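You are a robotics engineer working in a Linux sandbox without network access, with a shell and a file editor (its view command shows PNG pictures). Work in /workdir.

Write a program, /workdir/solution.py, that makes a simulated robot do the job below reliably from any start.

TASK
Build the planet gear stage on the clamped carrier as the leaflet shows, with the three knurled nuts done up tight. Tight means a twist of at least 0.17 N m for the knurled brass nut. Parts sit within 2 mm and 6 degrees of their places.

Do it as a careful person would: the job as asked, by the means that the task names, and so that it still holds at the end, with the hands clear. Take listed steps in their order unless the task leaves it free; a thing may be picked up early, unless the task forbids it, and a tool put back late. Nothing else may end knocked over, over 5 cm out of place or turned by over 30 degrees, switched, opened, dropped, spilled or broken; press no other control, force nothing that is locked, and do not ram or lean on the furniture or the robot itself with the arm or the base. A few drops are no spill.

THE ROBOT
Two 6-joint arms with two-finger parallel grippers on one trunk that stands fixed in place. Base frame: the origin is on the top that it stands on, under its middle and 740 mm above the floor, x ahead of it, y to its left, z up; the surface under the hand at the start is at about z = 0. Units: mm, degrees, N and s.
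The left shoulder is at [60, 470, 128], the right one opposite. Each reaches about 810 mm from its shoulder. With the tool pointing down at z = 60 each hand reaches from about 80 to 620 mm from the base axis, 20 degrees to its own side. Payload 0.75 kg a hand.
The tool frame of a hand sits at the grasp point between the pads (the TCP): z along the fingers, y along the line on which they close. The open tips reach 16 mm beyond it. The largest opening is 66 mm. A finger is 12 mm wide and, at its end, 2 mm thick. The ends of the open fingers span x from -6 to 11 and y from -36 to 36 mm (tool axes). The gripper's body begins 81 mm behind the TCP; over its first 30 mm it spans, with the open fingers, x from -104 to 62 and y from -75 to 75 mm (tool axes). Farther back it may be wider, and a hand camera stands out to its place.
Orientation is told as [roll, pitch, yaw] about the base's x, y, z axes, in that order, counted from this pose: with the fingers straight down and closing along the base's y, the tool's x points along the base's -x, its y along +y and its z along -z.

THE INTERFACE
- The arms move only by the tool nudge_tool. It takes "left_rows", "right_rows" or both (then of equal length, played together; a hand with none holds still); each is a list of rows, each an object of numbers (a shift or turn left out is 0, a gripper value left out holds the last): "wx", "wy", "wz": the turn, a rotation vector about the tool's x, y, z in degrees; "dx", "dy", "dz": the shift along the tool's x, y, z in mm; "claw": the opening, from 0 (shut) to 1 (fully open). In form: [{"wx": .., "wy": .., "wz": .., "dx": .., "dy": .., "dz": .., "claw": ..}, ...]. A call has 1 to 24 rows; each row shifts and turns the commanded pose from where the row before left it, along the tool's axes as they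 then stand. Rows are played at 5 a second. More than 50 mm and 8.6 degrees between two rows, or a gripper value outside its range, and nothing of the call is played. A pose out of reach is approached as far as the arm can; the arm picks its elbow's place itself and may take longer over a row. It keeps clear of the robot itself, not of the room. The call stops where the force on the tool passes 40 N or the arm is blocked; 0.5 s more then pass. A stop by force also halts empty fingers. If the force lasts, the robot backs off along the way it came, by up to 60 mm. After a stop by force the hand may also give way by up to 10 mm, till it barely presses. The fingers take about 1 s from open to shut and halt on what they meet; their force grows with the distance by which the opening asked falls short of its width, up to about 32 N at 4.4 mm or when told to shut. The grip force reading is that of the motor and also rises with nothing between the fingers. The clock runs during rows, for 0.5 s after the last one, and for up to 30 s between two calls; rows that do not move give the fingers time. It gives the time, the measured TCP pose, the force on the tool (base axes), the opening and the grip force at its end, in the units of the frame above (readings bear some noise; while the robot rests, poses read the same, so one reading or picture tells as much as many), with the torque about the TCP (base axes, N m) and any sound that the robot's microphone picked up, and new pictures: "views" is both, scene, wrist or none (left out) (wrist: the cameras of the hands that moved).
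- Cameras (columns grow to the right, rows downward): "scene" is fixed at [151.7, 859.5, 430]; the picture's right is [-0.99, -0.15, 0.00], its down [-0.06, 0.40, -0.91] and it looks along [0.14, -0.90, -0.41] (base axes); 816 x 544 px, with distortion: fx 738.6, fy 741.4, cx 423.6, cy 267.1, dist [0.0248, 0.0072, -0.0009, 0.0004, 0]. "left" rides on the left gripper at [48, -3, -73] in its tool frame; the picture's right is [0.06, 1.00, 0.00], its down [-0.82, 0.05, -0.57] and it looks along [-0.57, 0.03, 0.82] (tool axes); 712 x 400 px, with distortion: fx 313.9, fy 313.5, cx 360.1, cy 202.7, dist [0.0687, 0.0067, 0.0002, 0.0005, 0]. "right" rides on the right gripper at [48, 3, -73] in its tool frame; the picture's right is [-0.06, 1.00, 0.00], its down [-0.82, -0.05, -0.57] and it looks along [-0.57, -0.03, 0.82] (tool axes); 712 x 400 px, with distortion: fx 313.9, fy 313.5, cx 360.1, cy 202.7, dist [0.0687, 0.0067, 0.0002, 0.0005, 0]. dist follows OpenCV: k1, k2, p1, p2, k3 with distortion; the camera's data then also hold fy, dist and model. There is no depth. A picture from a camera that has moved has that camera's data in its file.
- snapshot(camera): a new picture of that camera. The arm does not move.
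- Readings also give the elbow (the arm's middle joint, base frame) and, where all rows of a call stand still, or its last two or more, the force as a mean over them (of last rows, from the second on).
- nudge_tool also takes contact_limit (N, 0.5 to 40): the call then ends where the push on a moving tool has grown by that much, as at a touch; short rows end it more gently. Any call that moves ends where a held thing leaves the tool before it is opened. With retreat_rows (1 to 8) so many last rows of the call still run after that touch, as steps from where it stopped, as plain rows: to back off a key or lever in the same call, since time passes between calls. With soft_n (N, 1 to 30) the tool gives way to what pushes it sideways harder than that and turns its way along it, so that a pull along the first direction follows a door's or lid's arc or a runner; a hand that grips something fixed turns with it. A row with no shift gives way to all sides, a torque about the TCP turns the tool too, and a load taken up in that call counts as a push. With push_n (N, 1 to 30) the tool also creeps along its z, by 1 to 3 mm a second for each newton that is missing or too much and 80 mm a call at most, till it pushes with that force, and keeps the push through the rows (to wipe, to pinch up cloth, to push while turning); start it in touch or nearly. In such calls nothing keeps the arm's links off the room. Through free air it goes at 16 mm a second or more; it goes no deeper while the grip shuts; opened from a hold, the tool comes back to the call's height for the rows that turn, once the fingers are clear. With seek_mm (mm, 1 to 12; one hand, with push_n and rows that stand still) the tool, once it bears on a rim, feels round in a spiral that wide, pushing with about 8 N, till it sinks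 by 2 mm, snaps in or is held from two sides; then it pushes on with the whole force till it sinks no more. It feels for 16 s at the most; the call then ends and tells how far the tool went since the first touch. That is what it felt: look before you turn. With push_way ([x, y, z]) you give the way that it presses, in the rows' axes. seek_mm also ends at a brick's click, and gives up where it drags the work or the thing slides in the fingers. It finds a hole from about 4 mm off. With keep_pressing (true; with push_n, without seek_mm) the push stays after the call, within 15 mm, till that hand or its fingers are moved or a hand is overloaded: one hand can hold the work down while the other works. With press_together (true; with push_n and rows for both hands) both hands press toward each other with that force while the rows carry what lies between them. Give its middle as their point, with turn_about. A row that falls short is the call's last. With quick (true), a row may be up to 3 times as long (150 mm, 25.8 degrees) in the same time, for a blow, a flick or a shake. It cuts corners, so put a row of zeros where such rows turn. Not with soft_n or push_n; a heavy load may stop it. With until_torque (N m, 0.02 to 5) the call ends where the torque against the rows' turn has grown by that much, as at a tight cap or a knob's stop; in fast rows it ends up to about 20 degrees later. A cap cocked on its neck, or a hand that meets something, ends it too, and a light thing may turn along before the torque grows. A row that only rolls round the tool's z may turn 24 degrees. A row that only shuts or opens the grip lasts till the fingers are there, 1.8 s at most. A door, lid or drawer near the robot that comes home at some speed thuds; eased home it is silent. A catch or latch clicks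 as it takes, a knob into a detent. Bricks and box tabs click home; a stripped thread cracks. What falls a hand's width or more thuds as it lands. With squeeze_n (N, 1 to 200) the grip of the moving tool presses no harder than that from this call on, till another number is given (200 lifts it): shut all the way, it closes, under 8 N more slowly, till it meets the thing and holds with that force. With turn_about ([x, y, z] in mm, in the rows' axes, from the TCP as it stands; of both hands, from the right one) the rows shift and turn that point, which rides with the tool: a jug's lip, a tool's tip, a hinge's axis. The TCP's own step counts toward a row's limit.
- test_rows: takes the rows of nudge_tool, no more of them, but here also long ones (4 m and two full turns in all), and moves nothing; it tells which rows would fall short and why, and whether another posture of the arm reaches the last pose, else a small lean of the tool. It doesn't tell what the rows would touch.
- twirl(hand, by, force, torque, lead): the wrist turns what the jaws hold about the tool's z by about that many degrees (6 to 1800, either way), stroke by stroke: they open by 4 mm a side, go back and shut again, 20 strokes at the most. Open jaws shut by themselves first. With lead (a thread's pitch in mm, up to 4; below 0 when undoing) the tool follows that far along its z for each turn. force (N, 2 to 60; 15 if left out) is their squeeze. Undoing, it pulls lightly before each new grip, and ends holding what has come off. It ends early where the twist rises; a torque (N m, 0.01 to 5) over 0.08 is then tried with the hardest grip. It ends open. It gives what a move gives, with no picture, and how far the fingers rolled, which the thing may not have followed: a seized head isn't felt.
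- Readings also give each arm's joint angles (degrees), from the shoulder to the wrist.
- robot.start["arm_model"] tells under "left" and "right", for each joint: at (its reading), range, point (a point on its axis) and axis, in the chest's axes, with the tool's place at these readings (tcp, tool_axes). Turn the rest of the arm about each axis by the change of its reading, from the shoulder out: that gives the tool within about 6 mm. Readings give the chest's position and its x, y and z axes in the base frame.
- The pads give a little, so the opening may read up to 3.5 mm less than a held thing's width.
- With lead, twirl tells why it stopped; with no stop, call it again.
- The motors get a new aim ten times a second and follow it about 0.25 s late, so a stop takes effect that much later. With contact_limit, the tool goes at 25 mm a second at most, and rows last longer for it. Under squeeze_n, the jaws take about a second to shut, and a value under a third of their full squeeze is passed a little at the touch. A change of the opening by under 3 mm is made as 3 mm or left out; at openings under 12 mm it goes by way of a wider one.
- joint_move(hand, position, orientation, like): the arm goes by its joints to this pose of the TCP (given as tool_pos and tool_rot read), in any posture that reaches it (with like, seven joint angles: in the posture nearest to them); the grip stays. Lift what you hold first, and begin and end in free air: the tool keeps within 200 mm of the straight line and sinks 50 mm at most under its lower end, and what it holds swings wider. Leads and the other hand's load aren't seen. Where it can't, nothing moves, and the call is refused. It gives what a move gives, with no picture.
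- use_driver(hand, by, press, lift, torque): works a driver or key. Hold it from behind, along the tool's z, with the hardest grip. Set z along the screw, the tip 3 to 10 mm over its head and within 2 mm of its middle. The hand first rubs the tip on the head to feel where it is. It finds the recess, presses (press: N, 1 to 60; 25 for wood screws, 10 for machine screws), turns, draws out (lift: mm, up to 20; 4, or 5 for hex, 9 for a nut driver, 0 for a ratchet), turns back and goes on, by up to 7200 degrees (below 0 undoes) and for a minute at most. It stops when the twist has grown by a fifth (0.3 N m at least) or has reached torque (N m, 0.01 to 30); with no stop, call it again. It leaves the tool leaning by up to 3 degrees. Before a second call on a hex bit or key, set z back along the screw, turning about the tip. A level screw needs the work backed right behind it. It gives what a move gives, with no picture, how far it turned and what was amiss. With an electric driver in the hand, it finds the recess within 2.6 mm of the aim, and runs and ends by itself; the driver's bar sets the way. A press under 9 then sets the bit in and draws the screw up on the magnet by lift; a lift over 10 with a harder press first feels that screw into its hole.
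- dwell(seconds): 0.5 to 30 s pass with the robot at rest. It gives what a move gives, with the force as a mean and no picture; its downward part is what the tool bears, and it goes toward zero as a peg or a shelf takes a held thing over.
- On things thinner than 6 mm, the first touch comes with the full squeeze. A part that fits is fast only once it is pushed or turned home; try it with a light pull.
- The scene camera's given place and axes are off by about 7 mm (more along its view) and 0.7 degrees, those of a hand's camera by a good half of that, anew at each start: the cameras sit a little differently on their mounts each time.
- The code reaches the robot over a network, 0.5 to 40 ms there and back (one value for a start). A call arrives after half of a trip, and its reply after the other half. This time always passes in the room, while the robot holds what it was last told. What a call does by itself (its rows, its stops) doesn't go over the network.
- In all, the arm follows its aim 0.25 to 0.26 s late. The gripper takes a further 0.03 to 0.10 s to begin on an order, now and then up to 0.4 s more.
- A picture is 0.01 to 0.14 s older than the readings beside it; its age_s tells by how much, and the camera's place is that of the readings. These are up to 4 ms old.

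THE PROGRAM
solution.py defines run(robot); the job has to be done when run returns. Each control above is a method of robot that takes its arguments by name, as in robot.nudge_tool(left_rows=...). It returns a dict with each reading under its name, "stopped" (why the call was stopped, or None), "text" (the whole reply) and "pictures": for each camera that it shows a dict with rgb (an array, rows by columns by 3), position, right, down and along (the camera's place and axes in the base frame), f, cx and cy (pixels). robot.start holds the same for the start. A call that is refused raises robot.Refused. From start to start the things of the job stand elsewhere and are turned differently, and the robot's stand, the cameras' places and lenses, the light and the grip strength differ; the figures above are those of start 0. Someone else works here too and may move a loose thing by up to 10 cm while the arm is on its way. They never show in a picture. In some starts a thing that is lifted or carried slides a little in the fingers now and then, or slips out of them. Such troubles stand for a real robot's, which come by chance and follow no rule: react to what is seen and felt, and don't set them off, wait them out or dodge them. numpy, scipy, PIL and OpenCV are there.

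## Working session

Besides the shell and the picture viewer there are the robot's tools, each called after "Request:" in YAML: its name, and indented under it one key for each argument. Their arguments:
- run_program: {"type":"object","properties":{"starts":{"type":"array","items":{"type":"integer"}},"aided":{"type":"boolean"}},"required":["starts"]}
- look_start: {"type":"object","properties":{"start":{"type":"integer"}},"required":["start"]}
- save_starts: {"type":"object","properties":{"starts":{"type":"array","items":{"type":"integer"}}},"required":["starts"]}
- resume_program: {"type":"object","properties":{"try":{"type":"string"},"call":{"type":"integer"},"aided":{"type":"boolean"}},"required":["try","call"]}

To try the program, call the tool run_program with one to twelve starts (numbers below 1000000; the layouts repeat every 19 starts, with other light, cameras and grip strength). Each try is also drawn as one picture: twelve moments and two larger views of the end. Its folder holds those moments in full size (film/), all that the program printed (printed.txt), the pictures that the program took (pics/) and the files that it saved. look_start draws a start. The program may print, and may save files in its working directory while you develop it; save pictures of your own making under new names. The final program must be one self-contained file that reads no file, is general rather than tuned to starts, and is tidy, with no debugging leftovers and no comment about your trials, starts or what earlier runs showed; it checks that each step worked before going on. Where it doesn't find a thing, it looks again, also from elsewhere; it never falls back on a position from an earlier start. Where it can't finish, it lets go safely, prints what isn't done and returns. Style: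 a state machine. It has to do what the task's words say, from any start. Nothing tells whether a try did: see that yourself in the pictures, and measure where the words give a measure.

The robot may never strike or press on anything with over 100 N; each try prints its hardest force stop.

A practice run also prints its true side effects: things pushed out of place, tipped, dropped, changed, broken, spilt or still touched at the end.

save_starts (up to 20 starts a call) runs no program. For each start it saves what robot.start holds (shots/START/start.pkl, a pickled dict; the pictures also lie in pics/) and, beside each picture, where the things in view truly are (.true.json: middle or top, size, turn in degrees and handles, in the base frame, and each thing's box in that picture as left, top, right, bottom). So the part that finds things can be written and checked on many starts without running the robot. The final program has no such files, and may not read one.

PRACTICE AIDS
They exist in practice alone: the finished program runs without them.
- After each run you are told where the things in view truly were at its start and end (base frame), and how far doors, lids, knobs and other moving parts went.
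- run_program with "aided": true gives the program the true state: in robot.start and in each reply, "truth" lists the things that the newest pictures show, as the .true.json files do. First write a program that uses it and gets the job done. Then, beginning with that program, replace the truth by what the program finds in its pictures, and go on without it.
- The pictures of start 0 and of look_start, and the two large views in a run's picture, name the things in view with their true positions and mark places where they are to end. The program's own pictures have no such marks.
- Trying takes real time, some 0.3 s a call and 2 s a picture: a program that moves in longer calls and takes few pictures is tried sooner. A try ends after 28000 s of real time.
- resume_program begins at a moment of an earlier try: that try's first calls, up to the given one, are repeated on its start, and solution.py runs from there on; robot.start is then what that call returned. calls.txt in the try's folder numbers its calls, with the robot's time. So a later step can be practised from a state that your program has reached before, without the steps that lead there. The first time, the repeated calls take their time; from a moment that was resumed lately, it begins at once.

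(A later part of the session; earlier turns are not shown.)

Request:
run_program:
  starts: [216,220,221,222,223,224,225,226,227,228,235]

```text
start 216: the program ran to its end; ended at 1628 s after 725 calls; force stops 0; side effects: none; picture: runs/044_start216/film.png
truly, at the start (base frame, mm): planet pin middle [522.0, -23.0, 20.0], turned -151.0 degrees; flanged bronze bush middle [250.0, 322.0, 10.0], turned 126.0 degrees; planet gear middle [156.0, 162.0, 8.0], turned 44.0 degrees; planet pin middle [351.0, 335.0, 20.0], turned 167.0 degrees; planet gear middle [498.0, 214.0, 8.0], turned -169.0 degrees; planet pin middle [615.0, 358.0, 20.0], turned -91.0 degrees; flanged bronze bush middle [553.0, 313.0, 10.0], turned -8.0 degrees; planet gear middle [233.0, 173.0, 8.0], turned 47.0 degrees; toothed ring gear middle [130.0, -127.0, 9.0], turned 39.0 degrees; sun gear shaft middle [375.0, -201.0, 27.0], turned -12.0 degrees; carrier top plate middle [284.0, -184.0, 9.0], turned 156.0 degrees; sun shaft bearing middle [440.0, -308.0, 4.0], turned 55.0 degrees; knurled brass nut middle [421.0, -368.0, 11.0], turned -62.0 degrees; knurled brass nut middle [448.0, -20.0, 11.0], turned -51.0 degrees; knurled brass nut middle [171.0, -276.0, 11.0], turned -23.0 degrees; leaflet middle [649.0, 48.0, 133.0], turned -90.0 degrees
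truly, at the end (base frame, mm): planet pin middle [321.0, 52.0, 32.0], turned 12.0 degrees; planet pin middle [362.0, 75.0, 32.0], turned 79.0 degrees; planet gear middle [321.0, 52.0, 34.0], turned 1.0 degrees; planet pin middle [321.0, 98.0, 32.0], turned 124.0 degrees; planet gear middle [362.0, 74.0, 34.0], turned 26.0 degrees; toothed ring gear middle [336.0, 75.0, 33.0], turned -49.0 degrees; sun gear shaft middle [335.0, 75.0, 41.0], turned 23.0 degrees; carrier top plate middle [335.0, 75.0, 52.0], turned 150.0 degrees; sun shaft bearing middle [335.0, 75.0, 58.0], turned 53.0 degrees; knurled brass nut middle [306.0, 75.0, 63.0], turned -58.0 degrees; knurled brass nut middle [349.0, 100.0, 63.0], turned -125.0 degrees; knurled brass nut middle [349.0, 50.0, 63.0], turned 162.0 degrees; safety goggles middle [655.0, 525.0, 37.0], turned -105.0 degrees
The stage is built and the three nuts are tight.

start 220: the program ran to its end; ended at 339 s after 121 calls; force stops 0; side effects: none; picture: runs/044_start220/film.png
truly, at the start (base frame, mm): planet pin middle [276.0, 85.0, 20.0], turned 130.0 degrees; flanged bronze bush middle [496.0, 145.0, 10.0], turned -34.0 degrees; planet gear middle [360.0, 457.0, 8.0], turned 30.0 degrees; planet pin middle [529.0, 187.0, 20.0], turned -111.0 degrees; flanged bronze bush middle [564.0, 210.0, 10.0], turned 169.0 degrees; planet gear middle [400.0, 199.0, 8.0], turned -122.0 degrees; planet pin middle [359.0, 377.0, 20.0], turned -139.0 degrees; flanged bronze bush middle [565.0, 37.0, 10.0], turned 87.0 degrees; planet gear middle [518.0, 378.0, 8.0], turned -38.0 degrees; toothed ring gear middle [194.0, -319.0, 9.0], turned -125.0 degrees; sun gear shaft middle [481.0, -318.0, 27.0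], turned 141.0 degrees; carrier top plate middle [376.0, -144.0, 9.0], turned -170.0 degrees; sun shaft bearing middle [247.0, -23.0, 4.0], turned -160.0 degrees; knurled brass nut middle [547.0, -75.0, 11.0], turned 12.0 degrees; knurled brass nut middle [434.0, -233.0, 11.0], turned 36.0 degrees; knurled brass nut middle [154.0, -11.0, 11.0], turned -49.0 degrees
truly, at the end (base frame, mm): planet pin middle [412.0, 25.0, 32.0], turned 141.0 degrees; flanged bronze bush middle [412.0, 25.0, 34.0], turned -34.0 degrees; planet gear middle [360.0, 457.0, 8.0], turned 30.0 degrees; planet pin middle [372.0, 1.0, 32.0], turned -150.0 degrees; flanged bronze bush middle [371.0, 48.0, 34.0], turned -1.0 degrees; planet gear middle [400.0, 199.0, 8.0], turned -122.0 degrees; planet pin middle [371.0, 48.0, 32.0], turned -124.0 degrees; flanged bronze bush middle [565.0, 37.0, 10.0], turned 87.0 degrees; planet gear middle [518.0, 378.0, 8.0], turned -38.0 degrees; toothed ring gear middle [194.0, -319.0, 9.0], turned -125.0 degrees; sun gear shaft middle [481.0, -318.0, 27.0], turned 141.0 degrees; carrier top plate middle [376.0, -144.0, 9.0], turned -170.0 degrees; sun shaft bearing middle [247.0, -23.0, 4.0], turned -160.0 degrees; knurled brass nut middle [547.0, -75.0, 11.0], turned 12.0 degrees; knurled brass nut middle [434.0, -233.0, 11.0], turned 36.0 degrees; knurled brass nut middle [154.0, -11.0, 11.0], turned -49.0 degrees
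Not done: bush, bush, planet, planet, planet, ring, sun, plate, bearing, nut, nut, nut. Stopped at the bush, as it stands too high.

start 221: the program ran to its end; ended at 1450 s after 675 calls; force stops 0; side effects: none; picture: runs/044_start221/film.png
truly, at the start (base frame, mm): planet pin middle [239.0, 257.0, 20.0], turned -127.0 degrees; flanged bronze bush middle [378.0, -81.0, 10.0], turned -87.0 degrees; planet gear middle [257.0, 188.0, 8.0], turned 134.0 degrees; planet pin middle [88.0, 198.0, 20.0], turned 69.0 degrees; flanged bronze bush middle [137.0, 50.0, 10.0], turned -58.0 degrees; planet gear middle [128.0, 312.0, 8.0], turned 52.0 degrees; planet pin middle [200.0, 81.0, 20.0], turned 65.0 degrees; flanged bronze bush middle [277.0, 105.0, 10.0], turned 131.0 degrees; planet gear middle [148.0, 213.0, 8.0], turned 109.0 degrees; toothed ring gear middle [36.0, -276.0, 9.0], turned -72.0 degrees; sun gear shaft middle [298.0, -414.0, 27.0], turned 7.0 degrees; carrier top plate middle [488.0, -384.0, 9.0], turned 72.0 degrees; sun shaft bearing middle [172.0, -94.0, 4.0], turned 125.0 degrees; knurled brass nut middle [305.0, -331.0, 11.0], turned -137.0 degrees; knurled brass nut middle [144.0, -289.0, 11.0], turned -1.0 degrees; knurled brass nut middle [351.0, -205.0, 11.0], turned 62.0 degrees
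truly, at the end (base frame, mm): planet pin middle [271.0, -52.0, 32.0], turned 11.0 degrees; flanged bronze bush middle [312.0, -75.0, 34.0], turned -167.0 degrees; planet gear middle [312.0, -75.0, 34.0], turned 157.0 degrees; planet pin middle [271.0, -99.0, 32.0], turned 159.0 degrees; flanged bronze bush middle [271.0, -99.0, 34.0], turned 31.0 degrees; planet gear middle [271.0, -99.0, 34.0], turned -108.0 degrees; planet pin middle [312.0, -75.0, 32.0], turned 12.0 degrees; flanged bronze bush middle [271.0, -52.0, 34.0], turned 89.0 degrees; planet gear middle [271.0, -52.0, 34.0], turned -156.0 degrees; toothed ring gear middle [284.0, -75.0, 33.0], turned 18.0 degrees; sun gear shaft middle [285.0, -75.0, 41.0], turned 17.0 degrees; carrier top plate middle [285.0, -76.0, 52.0], turned -90.0 degrees; sun shaft bearing middle [285.0, -75.0, 58.0], turned 104.0 degrees; knurled brass nut middle [256.0, -75.0, 63.0], turned -170.0 degrees; knurled brass nut middle [299.0, -100.0, 63.0], turned -48.0 degrees; knurled brass nut middle [300.0, -50.0, 63.0], turned 29.0 degrees
The stage is built and the three nuts are tight.

start 222: the program ran to its end; ended at 1809 s after 780 calls; force stops 0; side effects: none; picture: runs/044_start222/film.png
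truly, at the start (base frame, mm): planet pin middle [480.0, 300.0, 20.0], turned 66.0 degrees; flanged bronze bush middle [318.0, -179.0, 10.0], turned -39.0 degrees; planet gear middle [474.0, 39.0, 8.0], turned 153.0 degrees; planet pin middle [469.0, 145.0, 20.0], turned 141.0 degrees; flanged bronze bush middle [308.0, 278.0, 10.0], turned -79.0 degrees; planet gear middle [269.0, 231.0, 8.0], turned 7.0 degrees; planet pin middle [329.0, 428.0, 20.0], turned -32.0 degrees; flanged bronze bush middle [451.0, -29.0, 10.0], turned 37.0 degrees; planet gear middle [232.0, 291.0, 8.0], turned 65.0 degrees; toothed ring gear middle [434.0, -427.0, 9.0], turned 131.0 degrees; sun gear shaft middle [249.0, -273.0, 27.0], turned -144.0 degrees; carrier top plate middle [236.0, -424.0, 9.0], turned 179.0 degrees; sun shaft bearing middle [394.0, -162.0, 4.0], turned 81.0 degrees; knurled brass nut middle [504.0, -192.0, 11.0], turned 74.0 degrees; knurled brass nut middle [240.0, -212.0, 11.0], turned 52.0 degrees; leaflet middle [662.0, -111.0, 133.0], turned -90.0 degrees
truly, at the end (base frame, mm): planet pin middle [322.0, -1.0, 32.0], turned 79.0 degrees; flanged bronze bush middle [362.0, -24.0, 34.0], turned 47.0 degrees; planet gear middle [322.0, -49.0, 34.0], turned 159.0 degrees; planet pin middle [362.0, -25.0, 32.0], turned 79.0 degrees; flanged bronze bush middle [322.0, -1.0, 34.0], turned 159.0 degrees; planet gear middle [362.0, -24.0, 34.0], turned -80.0 degrees; planet pin middle [322.0, -48.0, 32.0], turned -79.0 degrees; flanged bronze bush middle [322.0, -48.0, 34.0], turned 155.0 degrees; planet gear middle [322.0, -1.0, 34.0], turned -66.0 degrees; toothed ring gear middle [334.0, -26.0, 33.0], turned 64.0 degrees; sun gear shaft middle [335.0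, -25.0, 41.0], turned -134.0 degrees; carrier top plate middle [335.0, -25.0, 52.0], turned -90.0 degrees; sun shaft bearing middle [335.0, -25.0, 58.0], turned 48.0 degrees; knurled brass nut middle [350.0, -50.0, 63.0], turned 61.0 degrees; knurled brass nut middle [306.0, -25.0, 63.0], turned -106.0 degrees; knurled brass nut middle [349.0, 0.0, 63.0], turned 30.0 degrees
The stage is built and the three nuts are tight.

start 223: the program ran to its end; ended at 1586 s after 719 calls; force stops 1, the hardest at 40 N; side effects: none; picture: runs/044_start223/film.png
truly, at the start (base frame, mm): planet pin middle [188.0, 344.0, 20.0], turned 97.0 degrees; flanged bronze bush middle [277.0, 230.0, 10.0], turned -178.0 degrees; planet gear middle [361.0, 391.0, 8.0], turned 127.0 degrees; planet pin middle [197.0, 149.0, 20.0], turned 9.0 degrees; flanged bronze bush middle [430.0, 195.0, 10.0], turned 74.0 degrees; planet gear middle [483.0, 86.0, 8.0], turned 66.0 degrees; planet pin middle [492.0, 251.0, 20.0], turned 82.0 degrees; flanged bronze bush middle [326.0, 217.0, 10.0], turned -134.0 degrees; planet gear middle [142.0, 145.0, 8.0], turned 145.0 degrees; toothed ring gear middle [284.0, -86.0, 9.0], turned -111.0 degrees; sun gear shaft middle [260.0, 75.0, 27.0], turned -74.0 degrees; carrier top plate middle [297.0, -232.0, 9.0], turned 122.0 degrees; sun shaft bearing middle [400.0, -166.0, 4.0], turned 136.0 degrees; knurled brass nut middle [211.0, 65.0, 11.0], turned -29.0 degrees; knurled brass nut middle [183.0, -248.0, 11.0], turned -29.0 degrees; knurled brass nut middle [133.0, -307.0, 11.0], turned 101.0 degrees
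truly, at the end (base frame, mm): planet pin middle [322.0, 99.0, 32.0], turned 146.0 degrees; planet gear middle [362.0, 76.0, 34.0], turned 35.0 degrees; planet pin middle [362.0, 76.0, 32.0], turned 34.0 degrees; planet gear middle [322.0, 52.0, 34.0], turned 178.0 degrees; planet pin middle [322.0, 52.0, 32.0], turned -125.0 degrees; toothed ring gear middle [334.0, 74.0, 33.0], turned 19.0 degrees; sun gear shaft middle [335.0, 75.0, 41.0], turned -38.0 degrees; carrier top plate middle [335.0, 76.0, 52.0], turned 150.0 degrees; sun shaft bearing middle [335.0, 75.0, 58.0], turned 161.0 degrees; knurled brass nut middle [349.0, 100.0, 63.0], turned 57.0 degrees; knurled brass nut middle [306.0, 75.0, 63.0], turned -148.0 degrees; knurled brass nut middle [349.0, 50.0, 63.0], turned -124.0 degrees; safety goggles middle [655.0, 525.0, 37.0], turned -105.0 degrees
The stage is built and the three nuts are tight.

start 224: the program ran to its end; ended at 1665 s after 784 calls; force stops 0; side effects: none; picture: runs/044_start224/film.png
truly, at the start (base frame, mm): planet pin middle [397.0, 77.0, 20.0], turned -34.0 degrees; flanged bronze bush middle [272.0, 212.0, 10.0], turned 99.0 degrees; planet gear middle [401.0, 17.0, 8.0], turned 9.0 degrees; flanged bronze bush middle [461.0, 215.0, 10.0], turned -151.0 degrees; planet gear middle [159.0, -5.0, 8.0], turned 145.0 degrees; planet pin middle [65.0, 274.0, 20.0], turned -126.0 degrees; flanged bronze bush middle [181.0, 114.0, 10.0], turned -136.0 degrees; planet gear middle [404.0, 369.0, 8.0], turned 36.0 degrees; toothed ring gear middle [81.0, -176.0, 9.0], turned -73.0 degrees; sun gear shaft middle [256.0, -132.0, 27.0], turned 8.0 degrees; carrier top plate middle [404.0, -132.0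, 9.0], turned -128.0 degrees; sun shaft bearing middle [529.0, -263.0, 4.0], turned 180.0 degrees; knurled brass nut middle [61.0, -333.0, 11.0], turned -45.0 degrees; knurled brass nut middle [422.0, -319.0, 11.0], turned 151.0 degrees; knurled brass nut middle [302.0, -246.0, 11.0], turned 8.0 degrees; leaflet middle [608.0, 119.0, 133.0], turned -89.0 degrees
truly, at the end (base frame, mm): planet pin middle [312.0, 25.0, 32.0], turned -34.0 degrees; planet gear middle [272.0, 49.0, 34.0], turned 50.0 degrees; planet pin middle [272.0, 48.0, 32.0], turned -11.0 degrees; planet gear middle [272.0, 1.0, 34.0], turned 130.0 degrees; planet gear middle [312.0, 24.0, 34.0], turned -47.0 degrees; toothed ring gear middle [284.0, 26.0, 33.0], turned -161.0 degrees; sun gear shaft middle [285.0, 25.0, 41.0], turned 113.0 degrees; carrier top plate middle [285.0, 25.0, 52.0], turned -90.0 degrees; sun shaft bearing middle [285.0, 25.0, 58.0], turned -172.0 degrees; knurled brass nut middle [299.0, 0.0, 63.0], turned -120.0 degrees; knurled brass nut middle [256.0, 25.0, 63.0], turned 138.0 degrees; knurled brass nut middle [300.0, 50.0, 63.0], turned 21.0 degrees; safety goggles middle [605.0, 475.0, 37.0], turned -105.0 degrees; masking tape middle [605.0, -445.0, 13.0], turned -80.0 degrees
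The stage is built and the three nuts are tight.

start 225: the program ran to its end; ended at 1791 s after 839 calls; force stops 2, the hardest at 47 N; side effects: none; picture: runs/044_start225/film.png
truly, at the start (base frame, mm): planet pin middle [553.0, 289.0, 20.0], turned 0.0 degrees; flanged bronze bush middle [361.0, 217.0, 10.0], turned -89.0 degrees; planet gear middle [297.0, 63.0, 8.0], turned -170.0 degrees; planet pin middle [195.0, 109.0, 20.0], turned -74.0 degrees; flanged bronze bush middle [364.0, 286.0, 10.0], turned 69.0 degrees; planet gear middle [537.0, 78.0, 8.0], turned -113.0 degrees; planet pin middle [253.0, -63.0, 20.0], turned 114.0 degrees; flanged bronze bush middle [102.0, 237.0, 10.0], turned 172.0 degrees; planet gear middle [146.0, 108.0, 8.0], turned 72.0 degrees; toothed ring gear middle [388.0, -202.0, 9.0], turned -84.0 degrees; sun gear shaft middle [298.0, -25.0, 27.0], turned -135.0 degrees; carrier top plate middle [529.0, -134.0, 9.0], turned -175.0 degrees; sun shaft bearing middle [602.0, -268.0, 4.0], turned 32.0 degrees; knurled brass nut middle [174.0, -265.0, 11.0], turned -123.0 degrees; knurled brass nut middle [364.0, -95.0, 11.0], turned -59.0 degrees; knurled brass nut middle [427.0, -100.0, 11.0], turned -39.0 degrees
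truly, at the end (base frame, mm): planet pin middle [371.0, 2.0, 32.0], turned -54.0 degrees; planet pin middle [371.0, 48.0, 32.0], turned 57.0 degrees; planet gear middle [372.0, 1.0, 34.0], turned -106.0 degrees; planet pin middle [412.0, 25.0, 32.0], turned 147.0 degrees; planet gear middle [371.0, 49.0, 34.0], turned 108.0 degrees; toothed ring gear middle [385.0, 26.0, 33.0], turned 44.0 degrees; sun gear shaft middle [385.0, 25.0, 41.0], turned -105.0 degrees; carrier top plate middle [385.0, 25.0, 52.0], turned -90.0 degrees; sun shaft bearing middle [385.0, 25.0, 58.0], turned 6.0 degrees; knurled brass nut middle [399.0, 0.0, 63.0], turned 85.0 degrees; knurled brass nut middle [399.0, 50.0, 63.0], turned 24.0 degrees; knurled brass nut middle [356.0, 25.0, 63.0], turned -8.0 degrees
The stage is built and the three nuts are tight.

start 226: the program ran to its end; ended at 1416 s after 638 calls; force stops 0; side effects: none; picture: runs/044_start226/film.png
truly, at the start (base frame, mm): planet pin middle [177.0, 109.0, 20.0], turned 127.0 degrees; flanged bronze bush middle [308.0, 192.0, 10.0], turned -103.0 degrees; planet gear middle [210.0, 454.0, 8.0], turned 118.0 degrees; planet pin middle [379.0, -15.0, 20.0], turned -123.0 degrees; flanged bronze bush middle [255.0, 306.0, 10.0], turned -177.0 degrees; planet gear middle [83.0, 124.0, 8.0], turned 15.0 degrees; planet pin middle [141.0, 191.0, 20.0], turned -144.0 degrees; flanged bronze bush middle [237.0, 350.0, 10.0], turned 53.0 degrees; planet gear middle [420.0, 120.0, 8.0], turned 147.0 degrees; toothed ring gear middle [137.0, -111.0, 9.0], turned 101.0 degrees; carrier top plate middle [407.0, -85.0, 9.0], turned -92.0 degrees; sun shaft bearing middle [467.0, -209.0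, 4.0], turned 63.0 degrees; knurled brass nut middle [246.0, -283.0, 11.0], turned -176.0 degrees; knurled brass nut middle [397.0, -299.0, 11.0], turned -81.0 degrees; knurled brass nut middle [360.0, -155.0, 11.0], turned -151.0 degrees; leaflet middle [579.0, 54.0, 133.0], turned -85.0 degrees
truly, at the end (base frame, mm): planet pin middle [312.0, 25.0, 32.0], turned 124.0 degrees; planet pin middle [272.0, 1.0, 32.0], turned -55.0 degrees; planet gear middle [272.0, 1.0, 34.0], turned 4.0 degrees; planet pin middle [272.0, 48.0, 32.0], turned 104.0 degrees; planet gear middle [312.0, 25.0, 34.0], turned -140.0 degrees; toothed ring gear middle [285.0, 25.0, 33.0], turned 91.0 degrees; sun gear shaft middle [285.0, 25.0, 41.0], turned 83.0 degrees; carrier top plate middle [285.0, 24.0, 52.0], turned -90.0 degrees; sun shaft bearing middle [285.0, 25.0, 58.0], turned -175.0 degrees; knurled brass nut middle [299.0, 0.0, 63.0], turned 160.0 degrees; knurled brass nut middle [256.0, 25.0, 63.0], turned -97.0 degrees; knurled brass nut middle [300.0, 50.0, 63.0], turned -145.0 degrees; safety goggles middle [605.0, 475.0, 37.0], turned -105.0 degrees; masking tape middle [605.0, -445.0, 13.0], turned -80.0 degrees
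The stage is built and the three nuts are tight.

start 227: the program ran to its end; ended at 1697 s after 772 calls; force stops 0; side effects: none; picture: runs/044_start227/film.png
truly, at the start (base frame, mm): planet pin middle [141.0, 1.0, 20.0], turned 37.0 degrees; flanged bronze bush middle [272.0, 222.0, 10.0], turned 30.0 degrees; planet gear middle [168.0, -44.0, 8.0], turned -21.0 degrees; planet pin middle [344.0, 333.0, 20.0], turned -18.0 degrees; flanged bronze bush middle [311.0, 136.0, 10.0], turned 78.0 degrees; planet gear middle [404.0, 84.0, 8.0], turned -159.0 degrees; planet pin middle [417.0, -179.0, 20.0], turned -54.0 degrees; flanged bronze bush middle [303.0, 45.0, 10.0], turned -45.0 degrees; planet gear middle [373.0, 147.0, 8.0], turned 177.0 degrees; toothed ring gear middle [196.0, -284.0, 9.0], turned 121.0 degrees; sun gear shaft middle [240.0, -394.0, 27.0], turned 123.0 degrees; carrier top plate middle [350.0, -402.0, 9.0], turned -176.0 degrees; sun shaft bearing middle [491.0, -172.0, 4.0], turned -84.0 degrees; knurled brass nut middle [567.0, -344.0, 11.0], turned -142.0 degrees; knurled brass nut middle [531.0, -466.0, 11.0], turned 111.0 degrees; knurled brass nut middle [667.0, -350.0, 11.0], turned 52.0 degrees
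truly, at the end (base frame, mm): planet gear middle [412.0, -75.0, 34.0], turned 62.0 degrees; planet gear middle [372.0, -98.0, 34.0], turned 36.0 degrees; toothed ring gear middle [385.0, -75.0, 33.0], turned -180.0 degrees; sun gear shaft middle [385.0, -75.0, 41.0], turned 101.0 degrees; carrier top plate middle [386.0, -75.0, 52.0], turned -90.0 degrees; sun shaft bearing middle [385.0, -75.0, 58.0], turned 87.0 degrees; knurled brass nut middle [356.0, -75.0, 63.0], turned -179.0 degrees; knurled brass nut middle [400.0, -50.0, 63.0], turned 77.0 degrees; knurled brass nut middle [400.0, -100.0, 63.0], turned 8.0 degrees
The stage is built and the three nuts are tight.

start 228: the program ran to its end; ended at 1609 s after 727 calls; force stops 0; side effects: none; picture: runs/044_start228/film.png
truly, at the start (base frame, mm): planet pin middle [326.0, 76.0, 20.0], turned 144.0 degrees; flanged bronze bush middle [471.0, -118.0, 10.0], turned -74.0 degrees; planet gear middle [508.0, 168.0, 8.0], turned -12.0 degrees; planet pin middle [408.0, 383.0, 20.0], turned 68.0 degrees; flanged bronze bush middle [238.0, -109.0, 10.0], turned 102.0 degrees; planet gear middle [187.0, 3.0, 8.0], turned 71.0 degrees; planet pin middle [234.0, 11.0, 20.0], turned 42.0 degrees; flanged bronze bush middle [184.0, 338.0, 10.0], turned -130.0 degrees; planet gear middle [289.0, 178.0, 8.0], turned 31.0 degrees; toothed ring gear middle [138.0, -270.0, 9.0], turned -43.0 degrees; sun gear shaft middle [397.0, -341.0, 27.0], turned -100.0 degrees; carrier top plate middle [494.0, 61.0, 9.0], turned -73.0 degrees; sun shaft bearing middle [284.0, -204.0, 4.0], turned 136.0 degrees; knurled brass nut middle [380.0, -460.0, 11.0], turned 154.0 degrees; knurled brass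 nut middle [298.0, -384.0, 11.0], turned -7.0 degrees; knurled brass nut middle [462.0, -353.0, 11.0], turned -166.0 degrees
truly, at the end (base frame, mm): planet pin middle [321.0, -2.0, 32.0], turned 102.0 degrees; planet gear middle [322.0, -49.0, 34.0], turned -82.0 degrees; planet pin middle [322.0, -49.0, 32.0], turned -11.0 degrees; planet pin middle [362.0, -25.0, 32.0], turned 102.0 degrees; planet gear middle [321.0, -2.0, 34.0], turned -108.0 degrees; toothed ring gear middle [335.0, -24.0, 33.0], turned -74.0 degrees; sun gear shaft middle [335.0, -25.0, 41.0], turned -102.0 degrees; carrier top plate middle [335.0, -26.0, 52.0], turned 30.0 degrees; sun shaft bearing middle [335.0, -25.0, 58.0], turned 95.0 degrees; knurled brass nut middle [349.0, 0.0, 63.0], turned 119.0 degrees; knurled brass nut middle [349.0, -50.0, 63.0], turned -41.0 degrees; knurled brass nut middle [306.0, -25.0, 63.0], turned 158.0 degrees; safety goggles middle [655.0, 425.0, 37.0], turned -105.0 degrees
The stage is built and the three nuts are tight.

start 235: the program ran to its end; ended at 1678 s after 767 calls; force stops 0; side effects: none; picture: runs/044_start235/film.png
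truly, at the start (base frame, mm): planet pin middle [522.0, -23.0, 20.0], turned -151.0 degrees; flanged bronze bush middle [250.0, 322.0, 10.0], turned 126.0 degrees; planet gear middle [156.0, 162.0, 8.0], turned 44.0 degrees; planet pin middle [350.0, 335.0, 20.0], turned 167.0 degrees; flanged bronze bush middle [173.0, 240.0, 10.0], turned -28.0 degrees; planet gear middle [498.0, 214.0, 8.0], turned -169.0 degrees; planet pin middle [615.0, 358.0, 20.0], turned -91.0 degrees; flanged bronze bush middle [553.0, 313.0, 10.0], turned -8.0 degrees; planet gear middle [233.0, 173.0, 8.0], turned 47.0 degrees; toothed ring gear middle [130.0, -127.0, 9.0], turned 39.0 degrees; sun gear shaft middle [375.0, -201.0, 27.0], turned -12.0 degrees; carrier top plate middle [284.0, -184.0, 9.0], turned 156.0 degrees; sun shaft bearing middle [440.0, -308.0, 4.0], turned 55.0 degrees; knurled brass nut middle [422.0, -368.0, 11.0], turned -62.0 degrees; knurled brass nut middle [448.0, -20.0, 11.0], turned -51.0 degrees; knurled brass nut middle [171.0, -276.0, 11.0], turned -23.0 degrees
truly, at the end (base frame, mm): planet pin middle [322.0, 52.0, 32.0], turned -34.0 degrees; planet gear middle [322.0, 99.0, 34.0], turned 97.0 degrees; planet pin middle [362.0, 75.0, 32.0], turned 79.0 degrees; planet gear middle [322.0, 51.0, 34.0], turned -39.0 degrees; planet gear middle [362.0, 74.0, 34.0], turned 23.0 degrees; toothed ring gear middle [334.0, 76.0, 33.0], turned -49.0 degrees; sun gear shaft middle [335.0, 75.0, 41.0], turned 25.0 degrees; carrier top plate middle [335.0, 75.0, 52.0], turned 150.0 degrees; sun shaft bearing middle [335.0, 75.0, 58.0], turned 68.0 degrees; knurled brass nut middle [306.0, 75.0, 63.0], turned -57.0 degrees; knurled brass nut middle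 [349.0, 100.0, 63.0], turned 137.0 degrees; knurled brass nut middle [349.0, 50.0, 63.0], turned 163.0 degrees; safety goggles middle [655.0, 525.0, 37.0], turned -105.0 degrees
The stage is built and the three nuts are tight.
```

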